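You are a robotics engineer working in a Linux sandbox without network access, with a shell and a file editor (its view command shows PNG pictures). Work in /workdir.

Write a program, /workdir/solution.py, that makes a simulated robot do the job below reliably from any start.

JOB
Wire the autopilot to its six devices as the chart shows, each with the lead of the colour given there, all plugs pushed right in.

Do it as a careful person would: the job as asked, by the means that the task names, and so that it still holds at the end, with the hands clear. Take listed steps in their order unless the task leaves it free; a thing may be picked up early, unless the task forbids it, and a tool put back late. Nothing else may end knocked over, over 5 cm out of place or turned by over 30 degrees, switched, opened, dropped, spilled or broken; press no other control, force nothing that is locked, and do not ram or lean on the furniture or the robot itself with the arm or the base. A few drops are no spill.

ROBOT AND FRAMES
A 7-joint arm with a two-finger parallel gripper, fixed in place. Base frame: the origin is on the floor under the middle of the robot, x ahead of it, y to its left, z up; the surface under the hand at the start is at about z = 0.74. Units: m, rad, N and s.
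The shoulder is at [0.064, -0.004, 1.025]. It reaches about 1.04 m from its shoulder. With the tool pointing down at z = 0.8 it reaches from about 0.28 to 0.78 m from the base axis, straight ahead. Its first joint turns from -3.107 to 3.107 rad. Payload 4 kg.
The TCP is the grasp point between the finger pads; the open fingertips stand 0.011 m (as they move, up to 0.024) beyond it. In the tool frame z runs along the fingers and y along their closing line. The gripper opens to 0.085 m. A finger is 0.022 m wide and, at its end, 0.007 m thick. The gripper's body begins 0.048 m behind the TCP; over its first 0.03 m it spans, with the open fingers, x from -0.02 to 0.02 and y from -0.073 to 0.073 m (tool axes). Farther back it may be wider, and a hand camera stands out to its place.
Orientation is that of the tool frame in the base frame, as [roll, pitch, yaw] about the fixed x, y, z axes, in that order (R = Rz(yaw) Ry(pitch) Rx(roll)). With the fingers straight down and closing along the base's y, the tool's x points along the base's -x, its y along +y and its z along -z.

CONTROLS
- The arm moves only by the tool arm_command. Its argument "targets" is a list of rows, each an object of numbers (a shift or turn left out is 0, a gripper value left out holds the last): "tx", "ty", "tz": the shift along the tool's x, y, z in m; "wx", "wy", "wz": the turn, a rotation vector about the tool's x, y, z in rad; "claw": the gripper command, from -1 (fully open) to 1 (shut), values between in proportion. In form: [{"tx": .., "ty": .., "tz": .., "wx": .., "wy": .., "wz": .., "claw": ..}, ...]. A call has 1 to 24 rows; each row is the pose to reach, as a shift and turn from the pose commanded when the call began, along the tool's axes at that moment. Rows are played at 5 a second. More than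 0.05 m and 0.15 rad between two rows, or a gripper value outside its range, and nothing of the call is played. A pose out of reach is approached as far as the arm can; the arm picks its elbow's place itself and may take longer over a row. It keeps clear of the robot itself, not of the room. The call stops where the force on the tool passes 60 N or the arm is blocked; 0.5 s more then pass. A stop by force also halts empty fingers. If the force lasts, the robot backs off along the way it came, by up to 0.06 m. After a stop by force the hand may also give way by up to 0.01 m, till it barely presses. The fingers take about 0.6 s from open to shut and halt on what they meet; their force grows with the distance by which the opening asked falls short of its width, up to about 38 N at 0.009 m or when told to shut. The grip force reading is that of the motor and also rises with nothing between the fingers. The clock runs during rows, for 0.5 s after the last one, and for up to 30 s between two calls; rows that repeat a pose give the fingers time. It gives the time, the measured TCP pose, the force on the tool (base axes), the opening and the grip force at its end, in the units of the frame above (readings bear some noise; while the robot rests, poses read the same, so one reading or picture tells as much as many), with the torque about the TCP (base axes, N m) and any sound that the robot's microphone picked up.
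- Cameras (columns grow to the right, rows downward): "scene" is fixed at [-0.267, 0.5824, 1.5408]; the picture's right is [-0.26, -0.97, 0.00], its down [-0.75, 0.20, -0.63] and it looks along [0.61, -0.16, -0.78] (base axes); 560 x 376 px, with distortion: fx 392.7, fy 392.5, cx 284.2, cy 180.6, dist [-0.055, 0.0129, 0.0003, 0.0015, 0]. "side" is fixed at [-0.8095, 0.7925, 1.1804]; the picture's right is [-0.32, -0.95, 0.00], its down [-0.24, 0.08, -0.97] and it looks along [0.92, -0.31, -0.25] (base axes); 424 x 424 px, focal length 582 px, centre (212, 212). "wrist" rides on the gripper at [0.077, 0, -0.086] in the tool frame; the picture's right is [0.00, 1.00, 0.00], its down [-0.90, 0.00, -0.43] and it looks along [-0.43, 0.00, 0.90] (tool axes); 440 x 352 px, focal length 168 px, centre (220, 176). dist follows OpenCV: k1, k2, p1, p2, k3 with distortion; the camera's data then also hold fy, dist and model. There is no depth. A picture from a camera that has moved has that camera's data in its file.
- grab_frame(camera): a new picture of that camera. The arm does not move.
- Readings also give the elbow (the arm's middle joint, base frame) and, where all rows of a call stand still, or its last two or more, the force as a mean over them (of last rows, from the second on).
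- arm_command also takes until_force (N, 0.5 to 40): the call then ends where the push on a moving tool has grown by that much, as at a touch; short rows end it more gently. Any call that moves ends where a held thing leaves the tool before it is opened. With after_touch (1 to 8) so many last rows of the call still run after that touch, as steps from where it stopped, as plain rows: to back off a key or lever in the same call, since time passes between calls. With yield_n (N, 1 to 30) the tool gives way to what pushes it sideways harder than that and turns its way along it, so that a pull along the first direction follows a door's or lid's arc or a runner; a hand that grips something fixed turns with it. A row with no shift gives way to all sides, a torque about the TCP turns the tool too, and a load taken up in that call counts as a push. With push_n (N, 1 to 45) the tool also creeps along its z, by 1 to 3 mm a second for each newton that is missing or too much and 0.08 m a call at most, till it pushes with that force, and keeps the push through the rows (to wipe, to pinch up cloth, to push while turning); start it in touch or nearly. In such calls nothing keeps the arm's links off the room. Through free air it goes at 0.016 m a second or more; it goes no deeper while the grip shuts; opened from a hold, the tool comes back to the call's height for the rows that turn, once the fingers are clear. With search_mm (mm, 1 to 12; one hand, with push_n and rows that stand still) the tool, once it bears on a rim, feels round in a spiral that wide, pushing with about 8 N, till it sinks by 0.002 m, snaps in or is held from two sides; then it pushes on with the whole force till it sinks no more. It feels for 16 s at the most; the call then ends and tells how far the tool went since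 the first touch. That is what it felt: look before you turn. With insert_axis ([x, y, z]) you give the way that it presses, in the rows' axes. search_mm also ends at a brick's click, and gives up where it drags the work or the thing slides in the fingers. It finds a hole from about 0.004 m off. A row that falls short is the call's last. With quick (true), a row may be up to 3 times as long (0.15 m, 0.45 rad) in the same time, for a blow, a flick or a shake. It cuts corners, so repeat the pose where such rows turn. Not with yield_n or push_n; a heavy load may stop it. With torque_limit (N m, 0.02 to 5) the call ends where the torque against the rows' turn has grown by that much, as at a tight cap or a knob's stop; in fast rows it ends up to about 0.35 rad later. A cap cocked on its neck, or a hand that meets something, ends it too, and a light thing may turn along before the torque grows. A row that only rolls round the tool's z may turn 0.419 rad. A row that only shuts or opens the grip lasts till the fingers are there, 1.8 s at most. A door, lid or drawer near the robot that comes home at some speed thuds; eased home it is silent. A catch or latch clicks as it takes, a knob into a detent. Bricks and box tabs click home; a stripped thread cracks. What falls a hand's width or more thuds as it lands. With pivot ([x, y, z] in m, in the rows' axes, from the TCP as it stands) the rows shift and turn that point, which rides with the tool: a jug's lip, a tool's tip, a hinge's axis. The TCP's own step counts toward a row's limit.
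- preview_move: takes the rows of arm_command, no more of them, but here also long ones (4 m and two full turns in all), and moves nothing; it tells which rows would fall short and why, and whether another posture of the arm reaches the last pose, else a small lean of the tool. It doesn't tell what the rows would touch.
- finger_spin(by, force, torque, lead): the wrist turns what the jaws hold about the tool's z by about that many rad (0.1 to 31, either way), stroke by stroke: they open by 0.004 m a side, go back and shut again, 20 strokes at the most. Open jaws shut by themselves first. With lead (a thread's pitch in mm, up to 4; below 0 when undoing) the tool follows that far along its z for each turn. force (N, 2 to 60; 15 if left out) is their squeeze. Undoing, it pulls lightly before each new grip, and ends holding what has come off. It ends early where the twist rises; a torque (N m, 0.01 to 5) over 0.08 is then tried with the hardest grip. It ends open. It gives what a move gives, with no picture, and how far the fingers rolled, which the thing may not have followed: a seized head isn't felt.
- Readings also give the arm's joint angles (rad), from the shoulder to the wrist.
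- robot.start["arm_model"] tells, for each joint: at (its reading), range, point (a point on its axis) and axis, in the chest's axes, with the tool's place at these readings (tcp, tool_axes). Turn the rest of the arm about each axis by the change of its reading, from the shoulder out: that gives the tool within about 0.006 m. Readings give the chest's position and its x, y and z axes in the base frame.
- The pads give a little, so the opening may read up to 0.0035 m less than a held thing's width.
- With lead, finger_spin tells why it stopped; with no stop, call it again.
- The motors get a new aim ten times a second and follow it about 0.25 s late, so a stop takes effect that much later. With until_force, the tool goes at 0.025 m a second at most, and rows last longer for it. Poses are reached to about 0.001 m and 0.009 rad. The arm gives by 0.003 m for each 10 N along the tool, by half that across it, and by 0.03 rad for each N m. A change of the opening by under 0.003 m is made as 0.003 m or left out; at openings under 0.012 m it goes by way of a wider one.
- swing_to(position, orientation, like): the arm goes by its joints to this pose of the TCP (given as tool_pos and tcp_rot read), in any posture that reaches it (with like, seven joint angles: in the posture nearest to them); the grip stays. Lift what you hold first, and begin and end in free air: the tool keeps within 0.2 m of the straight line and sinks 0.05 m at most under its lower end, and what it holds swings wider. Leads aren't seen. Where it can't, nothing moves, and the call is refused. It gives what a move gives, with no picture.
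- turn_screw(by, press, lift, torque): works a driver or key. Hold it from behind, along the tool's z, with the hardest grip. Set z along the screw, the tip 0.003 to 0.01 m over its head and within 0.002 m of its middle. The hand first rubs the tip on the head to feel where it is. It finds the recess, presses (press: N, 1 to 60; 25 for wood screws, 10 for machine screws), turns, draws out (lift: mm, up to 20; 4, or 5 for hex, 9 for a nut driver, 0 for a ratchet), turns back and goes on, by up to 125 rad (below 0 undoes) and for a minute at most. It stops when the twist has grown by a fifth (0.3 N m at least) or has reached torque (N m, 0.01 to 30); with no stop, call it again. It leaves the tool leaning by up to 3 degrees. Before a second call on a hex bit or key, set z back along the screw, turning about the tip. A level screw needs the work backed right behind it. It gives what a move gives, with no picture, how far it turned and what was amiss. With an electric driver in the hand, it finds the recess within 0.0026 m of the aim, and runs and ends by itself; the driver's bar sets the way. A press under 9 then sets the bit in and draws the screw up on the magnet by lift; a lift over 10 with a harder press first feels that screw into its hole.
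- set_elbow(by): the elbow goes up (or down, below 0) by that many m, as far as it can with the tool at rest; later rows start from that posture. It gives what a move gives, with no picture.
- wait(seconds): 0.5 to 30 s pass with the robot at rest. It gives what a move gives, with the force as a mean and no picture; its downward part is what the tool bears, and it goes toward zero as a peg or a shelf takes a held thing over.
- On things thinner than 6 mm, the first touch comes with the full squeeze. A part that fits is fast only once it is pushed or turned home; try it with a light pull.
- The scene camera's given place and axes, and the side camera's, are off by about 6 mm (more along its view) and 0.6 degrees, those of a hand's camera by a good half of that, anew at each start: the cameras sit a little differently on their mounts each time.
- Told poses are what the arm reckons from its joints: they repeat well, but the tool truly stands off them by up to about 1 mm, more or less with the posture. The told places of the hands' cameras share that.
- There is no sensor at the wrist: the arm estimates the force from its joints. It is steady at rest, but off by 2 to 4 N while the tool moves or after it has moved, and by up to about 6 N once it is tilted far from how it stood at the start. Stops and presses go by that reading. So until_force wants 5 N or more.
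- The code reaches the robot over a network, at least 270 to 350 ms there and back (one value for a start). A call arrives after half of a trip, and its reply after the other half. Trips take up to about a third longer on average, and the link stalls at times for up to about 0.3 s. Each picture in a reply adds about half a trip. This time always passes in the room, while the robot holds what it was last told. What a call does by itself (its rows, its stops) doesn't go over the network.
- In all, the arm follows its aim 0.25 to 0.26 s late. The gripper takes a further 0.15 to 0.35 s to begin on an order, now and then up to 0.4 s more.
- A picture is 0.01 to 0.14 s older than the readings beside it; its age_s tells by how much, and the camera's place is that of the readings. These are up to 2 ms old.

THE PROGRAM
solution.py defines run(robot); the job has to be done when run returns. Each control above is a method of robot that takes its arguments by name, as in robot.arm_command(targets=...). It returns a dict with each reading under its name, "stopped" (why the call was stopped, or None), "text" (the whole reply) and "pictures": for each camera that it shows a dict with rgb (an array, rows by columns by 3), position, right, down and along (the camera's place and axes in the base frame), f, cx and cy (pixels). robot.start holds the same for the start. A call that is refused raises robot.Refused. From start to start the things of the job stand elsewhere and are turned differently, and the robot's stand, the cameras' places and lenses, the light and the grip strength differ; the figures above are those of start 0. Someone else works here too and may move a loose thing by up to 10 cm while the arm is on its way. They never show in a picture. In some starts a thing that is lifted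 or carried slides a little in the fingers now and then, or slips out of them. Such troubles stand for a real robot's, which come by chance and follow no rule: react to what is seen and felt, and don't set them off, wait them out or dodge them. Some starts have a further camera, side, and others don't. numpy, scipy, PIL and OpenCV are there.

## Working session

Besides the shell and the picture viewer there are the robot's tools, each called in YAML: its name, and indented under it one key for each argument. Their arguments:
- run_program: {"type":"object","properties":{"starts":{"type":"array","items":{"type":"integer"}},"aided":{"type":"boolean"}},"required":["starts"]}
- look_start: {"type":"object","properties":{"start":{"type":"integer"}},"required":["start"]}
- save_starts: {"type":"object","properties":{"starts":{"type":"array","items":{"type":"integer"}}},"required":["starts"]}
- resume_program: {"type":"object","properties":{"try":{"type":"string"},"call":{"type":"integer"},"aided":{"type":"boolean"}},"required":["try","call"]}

Start 0 reads:
t: 0.0
tool_pos: [0.4203, 0.3252, 1.0647]
tcp_rot: [-3.141, 0.0, 3.14]
wrist_force: [0.0, 0.0, 0.0]
moment: [0.0, 0.0, 0.0]
finger_gap: 0.0852
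grasp_force: 0.1
joint angles: [0.738, 0.424, 0.01, 1.257, -0.005, 1.463, 2.414]
elbow: [0.192, 0.1121, 1.4081]
chest position: [0.0, -0.0001, 1.0247]
chest axes: [[1.0, 0.0002, 0.0], [-0.0002, 1.0, 0.0], [0.0, 0.0, 1.0]]
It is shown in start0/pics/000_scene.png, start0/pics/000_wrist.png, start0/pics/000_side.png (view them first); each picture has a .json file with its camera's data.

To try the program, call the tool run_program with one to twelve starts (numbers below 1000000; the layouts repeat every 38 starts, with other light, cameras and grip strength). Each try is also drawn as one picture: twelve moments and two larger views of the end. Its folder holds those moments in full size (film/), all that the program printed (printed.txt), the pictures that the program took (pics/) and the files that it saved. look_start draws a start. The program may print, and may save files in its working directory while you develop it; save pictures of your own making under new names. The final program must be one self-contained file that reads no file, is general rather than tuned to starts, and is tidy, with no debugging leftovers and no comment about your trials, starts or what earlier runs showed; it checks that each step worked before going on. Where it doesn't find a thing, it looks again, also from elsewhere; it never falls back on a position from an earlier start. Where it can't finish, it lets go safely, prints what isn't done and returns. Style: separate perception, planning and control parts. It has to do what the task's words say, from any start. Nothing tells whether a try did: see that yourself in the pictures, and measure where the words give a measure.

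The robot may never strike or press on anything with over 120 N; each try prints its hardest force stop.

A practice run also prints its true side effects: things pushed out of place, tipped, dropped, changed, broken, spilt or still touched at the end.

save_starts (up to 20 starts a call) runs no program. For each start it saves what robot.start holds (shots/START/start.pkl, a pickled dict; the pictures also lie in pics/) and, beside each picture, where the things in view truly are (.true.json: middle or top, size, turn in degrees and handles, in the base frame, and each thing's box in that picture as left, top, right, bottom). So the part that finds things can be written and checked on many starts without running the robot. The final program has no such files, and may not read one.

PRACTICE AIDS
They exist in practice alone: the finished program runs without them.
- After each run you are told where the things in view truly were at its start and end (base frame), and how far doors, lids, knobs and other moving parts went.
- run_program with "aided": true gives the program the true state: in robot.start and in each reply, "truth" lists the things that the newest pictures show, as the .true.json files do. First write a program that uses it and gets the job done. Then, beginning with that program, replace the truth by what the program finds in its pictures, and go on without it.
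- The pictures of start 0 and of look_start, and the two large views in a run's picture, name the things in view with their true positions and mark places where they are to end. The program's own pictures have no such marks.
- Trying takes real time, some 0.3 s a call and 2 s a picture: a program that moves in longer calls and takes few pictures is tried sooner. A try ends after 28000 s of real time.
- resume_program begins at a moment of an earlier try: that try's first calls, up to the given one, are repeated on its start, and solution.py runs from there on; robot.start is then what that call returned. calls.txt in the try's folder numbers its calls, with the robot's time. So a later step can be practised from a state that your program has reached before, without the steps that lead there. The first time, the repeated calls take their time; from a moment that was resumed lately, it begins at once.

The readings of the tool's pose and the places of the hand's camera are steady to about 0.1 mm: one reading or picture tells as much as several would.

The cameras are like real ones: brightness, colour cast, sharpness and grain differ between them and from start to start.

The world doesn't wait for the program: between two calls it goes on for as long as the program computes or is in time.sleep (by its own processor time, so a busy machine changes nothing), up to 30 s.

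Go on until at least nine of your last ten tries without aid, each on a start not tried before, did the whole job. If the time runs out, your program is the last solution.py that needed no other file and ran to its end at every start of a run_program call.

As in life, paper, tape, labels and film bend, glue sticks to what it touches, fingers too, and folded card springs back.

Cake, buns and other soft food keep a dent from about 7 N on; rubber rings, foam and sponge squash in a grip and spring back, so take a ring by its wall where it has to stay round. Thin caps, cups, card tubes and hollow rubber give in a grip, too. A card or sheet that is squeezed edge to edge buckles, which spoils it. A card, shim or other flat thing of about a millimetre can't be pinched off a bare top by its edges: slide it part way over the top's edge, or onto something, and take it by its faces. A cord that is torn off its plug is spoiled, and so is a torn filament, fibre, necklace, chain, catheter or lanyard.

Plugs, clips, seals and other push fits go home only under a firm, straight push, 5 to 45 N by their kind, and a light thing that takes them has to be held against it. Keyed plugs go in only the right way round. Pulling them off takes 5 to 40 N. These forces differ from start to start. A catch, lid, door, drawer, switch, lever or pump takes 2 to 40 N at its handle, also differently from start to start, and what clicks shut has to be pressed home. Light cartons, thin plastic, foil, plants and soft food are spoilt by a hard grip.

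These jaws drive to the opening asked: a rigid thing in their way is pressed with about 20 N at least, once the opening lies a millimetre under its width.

```bash
cd /workdir; ls -laR . | head -50; cat start0/pics/*.json; nproc; free -g; python3 -V; pip list 2>/dev/null
```

```text
.:
total 16
drwxr-xr-x  4 agent agent 4096 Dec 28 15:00 .
drwxr-xr-x 22 root  root  4096 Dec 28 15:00 ..
drwxr-xr-x  2 agent agent 4096 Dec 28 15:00 pics
drwxr-xr-x  3 agent agent 4096 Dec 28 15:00 start0

./pics:
total 8
drwxr-xr-x 2 agent agent 4096 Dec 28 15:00 .
drwxr-xr-x 4 agent agent 4096 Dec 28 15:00 ..

./start0:
total 12
drwxr-xr-x 3 agent agent 4096 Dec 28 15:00 .
drwxr-xr-x 4 agent agent 4096 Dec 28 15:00 ..
drwxr-xr-x 2 agent agent 4096 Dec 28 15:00 pics

./start0/pics:
total 928
drwxr-xr-x 2 agent agent   4096 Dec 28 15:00 .
drwxr-xr-x 3 agent agent   4096 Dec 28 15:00 ..
-rw-r--r-- 1 agent agent    276 Jan  1  1970 000_scene.json
-rw-r--r-- 1 agent agent 365192 Jan  1  1970 000_scene.png
-rw-r--r-- 1 agent agent    200 Jan  1  1970 000_side.json
-rw-r--r-- 1 agent agent 325872 Jan  1  1970 000_side.png
-rw-r--r-- 1 agent agent    193 Jan  1  1970 000_wrist.json
-rw-r--r-- 1 agent agent 231109 Jan  1  1970 000_wrist.png
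{"position": [-0.267, 0.5824, 1.5408], "right": [-0.2567, -0.9665, 0.0], "down": [-0.7536, 0.2001, -0.6261], "along": [0.6052, -0.1607, -0.7797], "f": 392.7, "cx": 284.2, "cy": 180.6, "fy": 392.5, "dist": [-0.055, 0.0129, 0.0003, 0.0015, 0], "model": "radial", "age_s": 0.085}{"position": [-0.8095, 0.7925, 1.1804], "right": [-0.3172, -0.9484, 0.0], "down": [-0.2365, 0.0791, -0.9684], "along": [0.9184, -0.3072, -0.2494], "f": 582.5, "cx": 212.0, "cy": 212.0, "age_s": 0.077}{"position": [0.3428, 0.326, 1.1511], "right": [-0.0, 1.0, -0.0007], "down": [0.9031, 0.0003, 0.4295], "along": [0.4295, -0.0006, -0.9031], "f": 167.7, "cx": 220.0, "cy": 176.0, "age_s": 0.092}2
               total        used        free      shared  buff/cache   available
Mem:               3           0           3           0           0           3
Swap:              0           0           0
Python 3.13.15
```

View /workdir/start0/pics/000_scene.png

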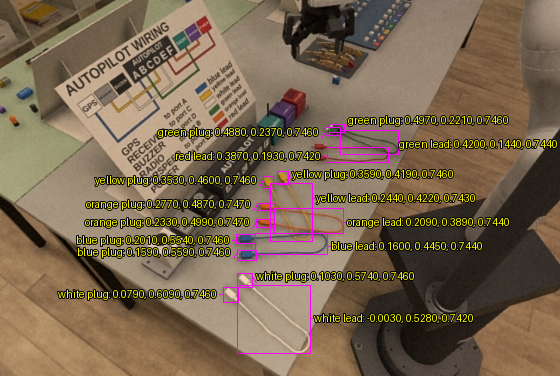

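View /workdir/start0/pics/000_wrist.png

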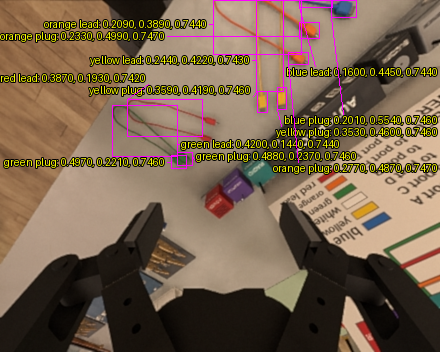

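View /workdir/start0/pics/000_side.png

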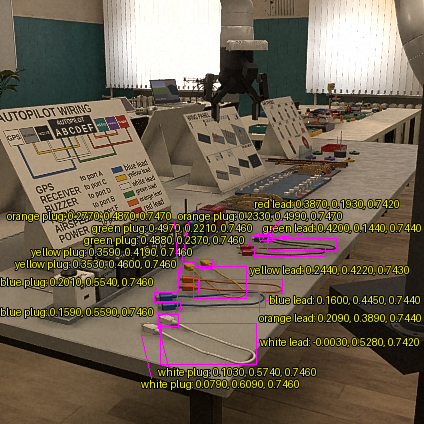

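save_starts:
  starts: [0,1,2,3,4,5,6,7,8,9,10,11,12,13,14,15,16,17,18,19]

```text
shots/0: start.pkl, pics/000_scene.true.json, pics/000_wrist.true.json, pics/000_side.true.json
shots/1: start.pkl, pics/000_scene.true.json, pics/000_wrist.true.json, pics/000_side.true.json
shots/2: start.pkl, pics/000_scene.true.json, pics/000_wrist.true.json, pics/000_side.true.json
shots/3: start.pkl, pics/000_scene.true.json, pics/000_wrist.true.json, pics/000_side.true.json
shots/4: start.pkl, pics/000_scene.true.json, pics/000_wrist.true.json, pics/000_side.true.json
shots/5: start.pkl, pics/000_scene.true.json, pics/000_wrist.true.json, pics/000_side.true.json
shots/6: start.pkl, pics/000_scene.true.json, pics/000_wrist.true.json, pics/000_side.true.json
shots/7: start.pkl, pics/000_scene.true.json, pics/000_wrist.true.json, pics/000_side.true.json
shots/8: start.pkl, pics/000_scene.true.json, pics/000_wrist.true.json, pics/000_side.true.json
shots/9: start.pkl, pics/000_scene.true.json, pics/000_wrist.true.json, pics/000_side.true.json
shots/10: start.pkl, pics/000_scene.true.json, pics/000_wrist.true.json, pics/000_side.true.json
shots/11: start.pkl, pics/000_scene.true.json, pics/000_wrist.true.json, pics/000_side.true.json
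shots/12: start.pkl, pics/000_scene.true.json, pics/000_wrist.true.json, pics/000_side.true.json
shots/13: start.pkl, pics/000_scene.true.json, pics/000_wrist.true.json, pics/000_side.true.json
shots/14: start.pkl, pics/000_scene.true.json, pics/000_wrist.true.json, pics/000_side.true.json
shots/15: start.pkl, pics/000_scene.true.json, pics/000_wrist.true.json, pics/000_side.true.json
shots/16: start.pkl, pics/000_scene.true.json, pics/000_wrist.true.json, pics/000_side.true.json
shots/17: start.pkl, pics/000_scene.true.json, pics/000_wrist.true.json, pics/000_side.true.json
shots/18: start.pkl, pics/000_scene.true.json, pics/000_wrist.true.json, pics/000_side.true.json
shots/19: start.pkl, pics/000_scene.true.json, pics/000_wrist.true.json, pics/000_side.true.json
```

save_starts:
  starts: [20,21,22,23,24,25,26,27,28,29,30,31,32,33,34,35,36,37]

```text
shots/20: start.pkl, pics/000_scene.true.json, pics/000_wrist.true.json, pics/000_side.true.json
shots/21: start.pkl, pics/000_scene.true.json, pics/000_wrist.true.json, pics/000_side.true.json
shots/22: start.pkl, pics/000_scene.true.json, pics/000_wrist.true.json, pics/000_side.true.json
shots/23: start.pkl, pics/000_scene.true.json, pics/000_wrist.true.json, pics/000_side.true.json
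shots/24: start.pkl, pics/000_scene.true.json, pics/000_wrist.true.json, pics/000_side.true.json
shots/25: start.pkl, pics/000_scene.true.json, pics/000_wrist.true.json, pics/000_side.true.json
shots/26: start.pkl, pics/000_scene.true.json, pics/000_wrist.true.json, pics/000_side.true.json
shots/27: start.pkl, pics/000_scene.true.json, pics/000_wrist.true.json, pics/000_side.true.json
shots/28: start.pkl, pics/000_scene.true.json, pics/000_wrist.true.json, pics/000_side.true.json
shots/29: start.pkl, pics/000_scene.true.json, pics/000_wrist.true.json, pics/000_side.true.json
shots/30: start.pkl, pics/000_scene.true.json, pics/000_wrist.true.json, pics/000_side.true.json
shots/31: start.pkl, pics/000_scene.true.json, pics/000_wrist.true.json, pics/000_side.true.json
shots/32: start.pkl, pics/000_scene.true.json, pics/000_wrist.true.json, pics/000_side.true.json
shots/33: start.pkl, pics/000_scene.true.json, pics/000_wrist.true.json, pics/000_side.true.json
shots/34: start.pkl, pics/000_scene.true.json, pics/000_wrist.true.json, pics/000_side.true.json
shots/35: start.pkl, pics/000_scene.true.json, pics/000_wrist.true.json, pics/000_side.true.json
shots/36: start.pkl, pics/000_scene.true.json, pics/000_wrist.true.json, pics/000_side.true.json
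shots/37: start.pkl, pics/000_scene.true.json, pics/000_wrist.true.json, pics/000_side.true.json
```

```bash
cd /workdir; mkdir -p v; cat > up.py <<'E'
import sys,cv2
# up.py src scale [x0 y0 x1 y1] -> v/a.png
a=sys.argv
im=cv2.imread(a[1]); s=float(a[2])
if len(a)>=7: x0,y0,x1,y1=map(int,a[3:7]); im=im[y0:y1,x0:x1]
cv2.imwrite(a[7] if len(a)>7 else (a[3] if len(a)==4 else 'v/a.png'),cv2.resize(im,None,fx=s,fy=s,interpolation=cv2.INTER_CUBIC))
E
python3 up.py shots/0/pics/000_scene.png 3 v/a.png;python3 up.py shots/0/pics/000_wrist.png 3 v/b.png; python3 up.py shots/0/pics/000_side.png 3 v/c.png
```

```text
(no output)
```

View /workdir/v/a.png

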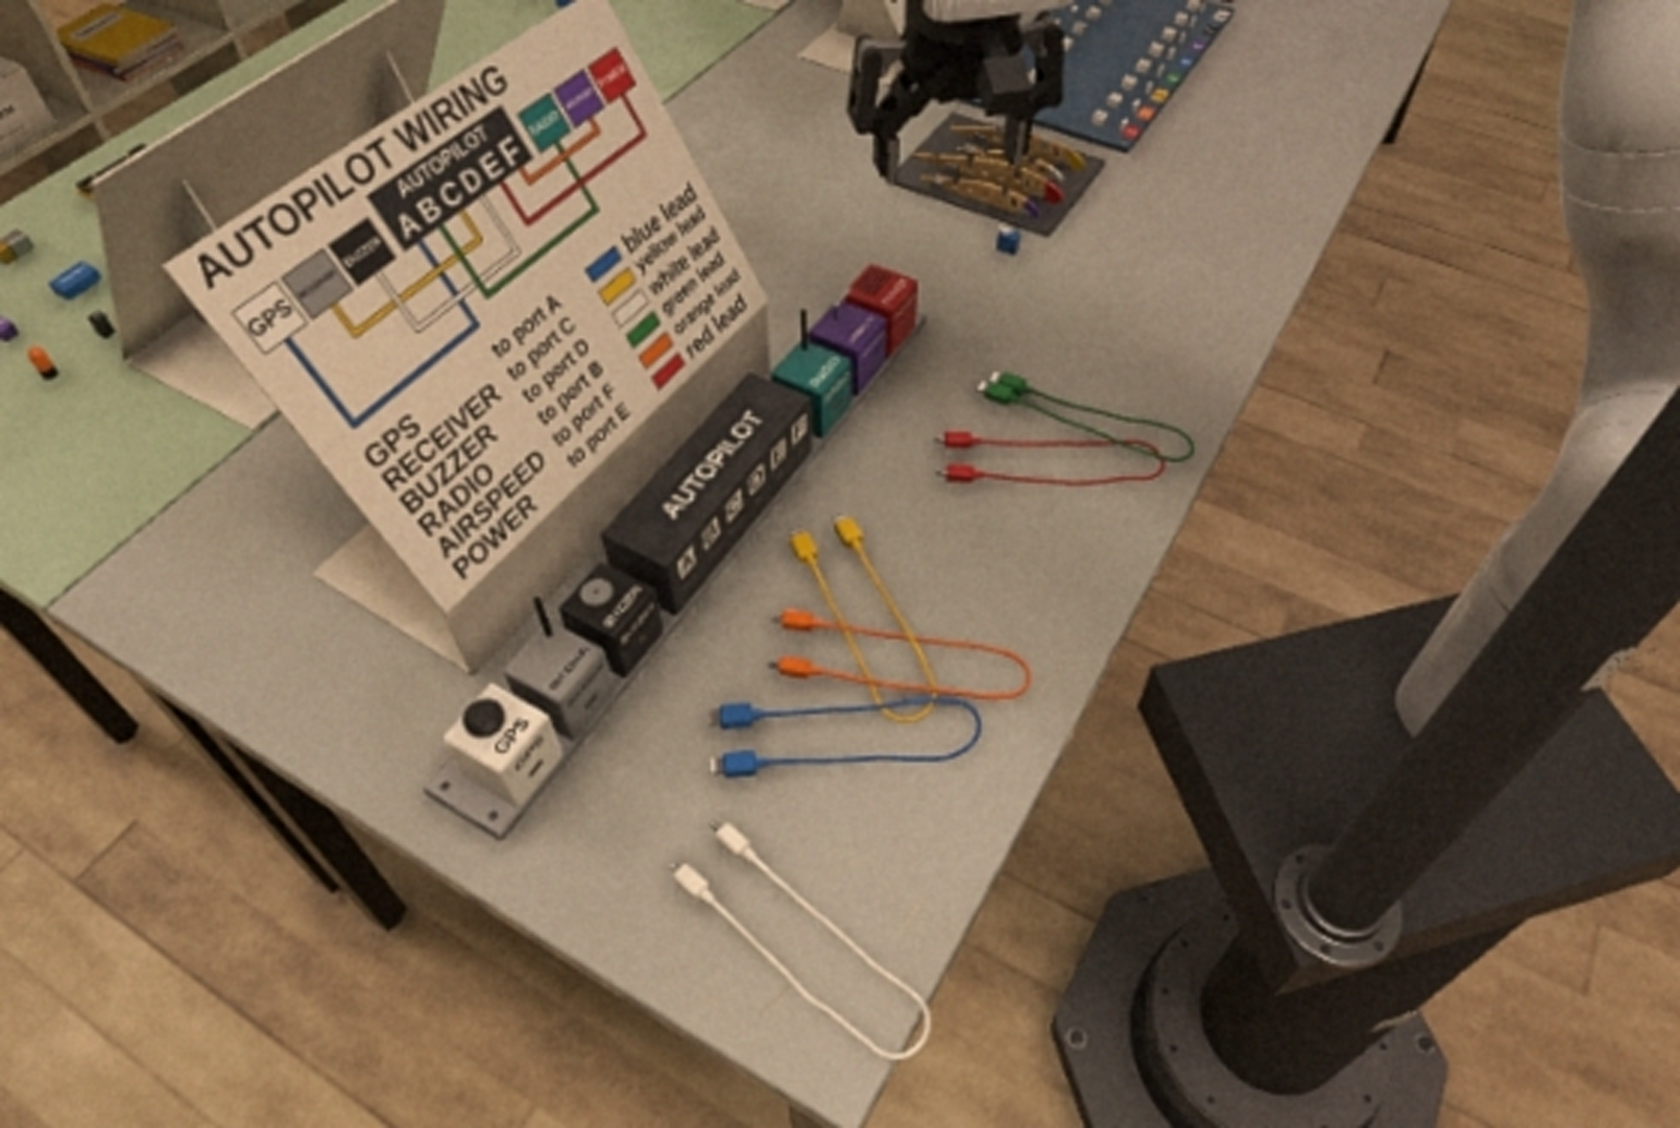

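View /workdir/v/b.png

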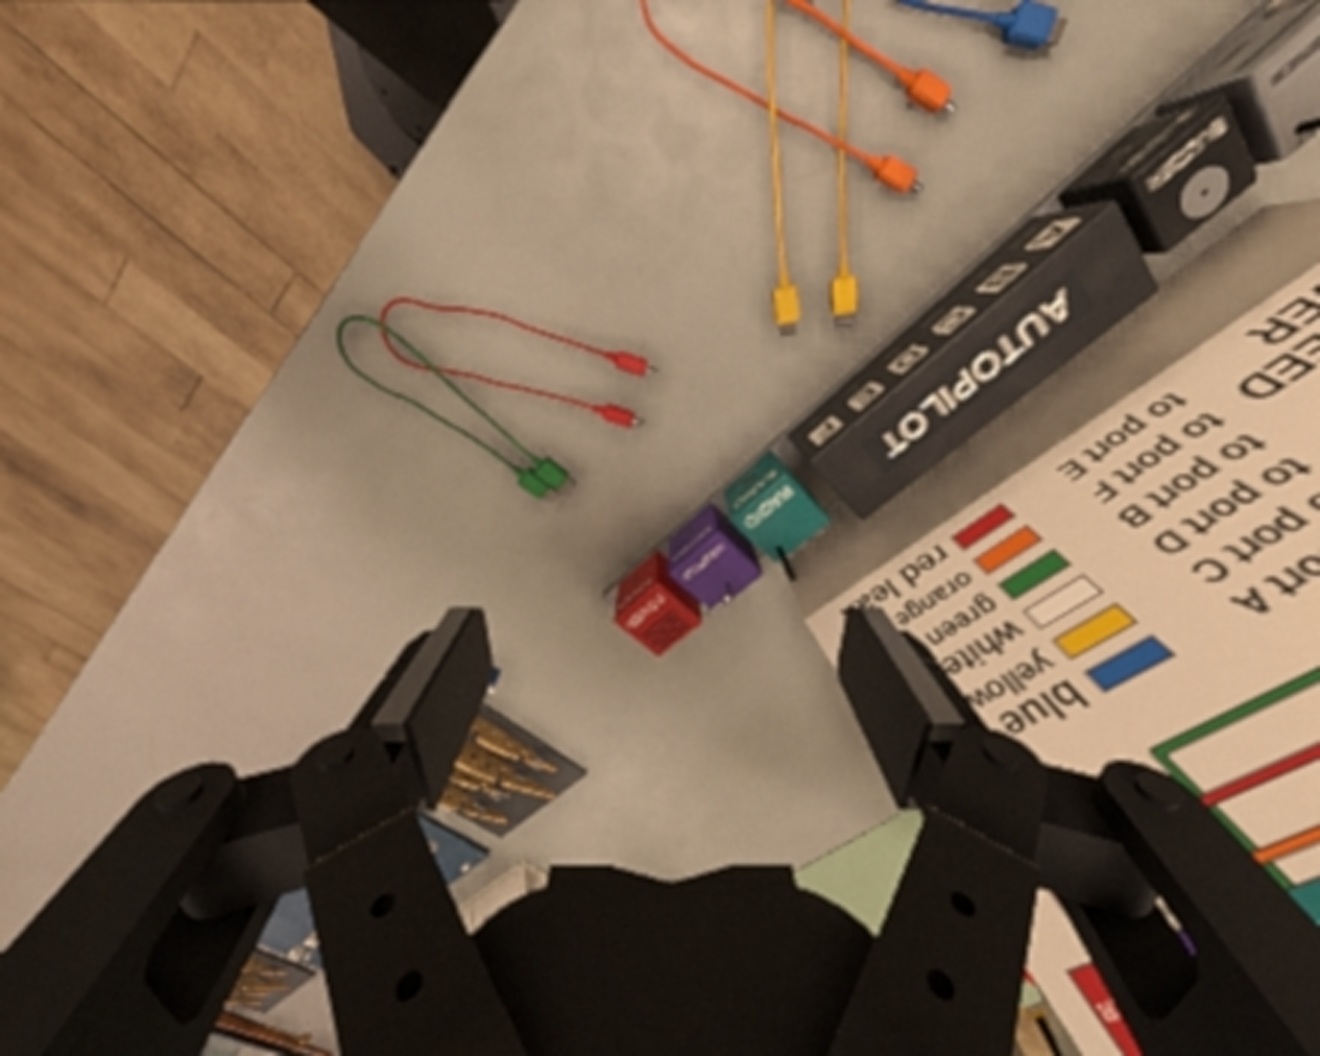

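View /workdir/v/c.png

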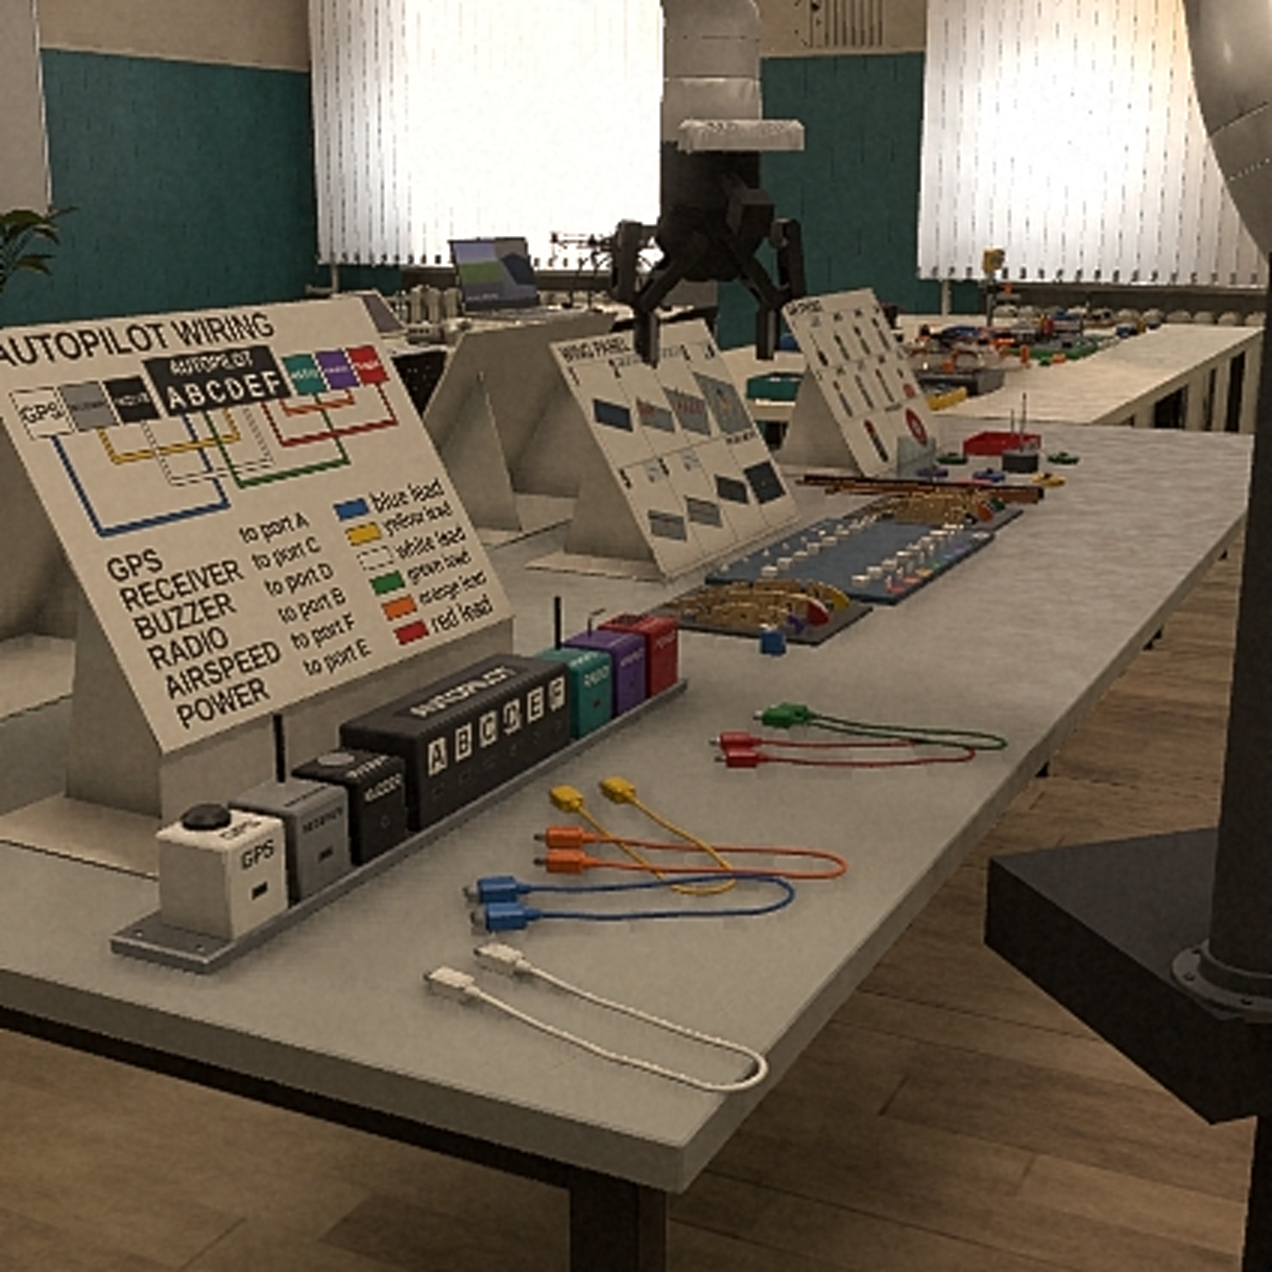

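```bash
cd /workdir; cat > mont.py <<'E'
import sys,cv2,numpy as np
def mont(ims,cols,s=1,labels=None):
    h=max(i.shape[0] for i in ims); w=max(i.shape[1] for i in ims)
    rows=(len(ims)+cols-1)//cols
    H,W=int(h*s),int(w*s)
    out=np.zeros((rows*H,cols*W,3),np.uint8)
    for k,i in enumerate(ims):
        if i.ndim==2: i=cv2.cvtColor(i,cv2.COLOR_GRAY2BGR)
        j=cv2.resize(i,(int(i.shape[1]*s),int(i.shape[0]*s)),interpolation=cv2.INTER_CUBIC) if s!=1 else i.copy()
        if labels: cv2.putText(j,str(labels[k]),(4,16),0,0.55,(0,255,255),2)
        out[k//cols*H:k//cols*H+j.shape[0],k%cols*W:k%cols*W+j.shape[1]]=j
    return out
if __name__=='__main__':
    cols=int(sys.argv[1]); s=float(sys.argv[2]); fs=sys.argv[4:]
    cv2.imwrite(sys.argv[3],mont([cv2.imread(f) for f in fs],cols,s,[f.replace('shots/','').replace('pics/','')[-22:] for f in fs]))
E
python3 mont.py 3 1.15 v/a.png shots/{1,2,3,4,5,6,7,8,9}/pics/000_scene.png; python3 mont.py 3 1.15 v/b.png shots/{10,11,12,13,14,15,16,17,18}/pics/000_scene.png; ls shots/*/pics/*side.png | wc -l
```

```text
38
```

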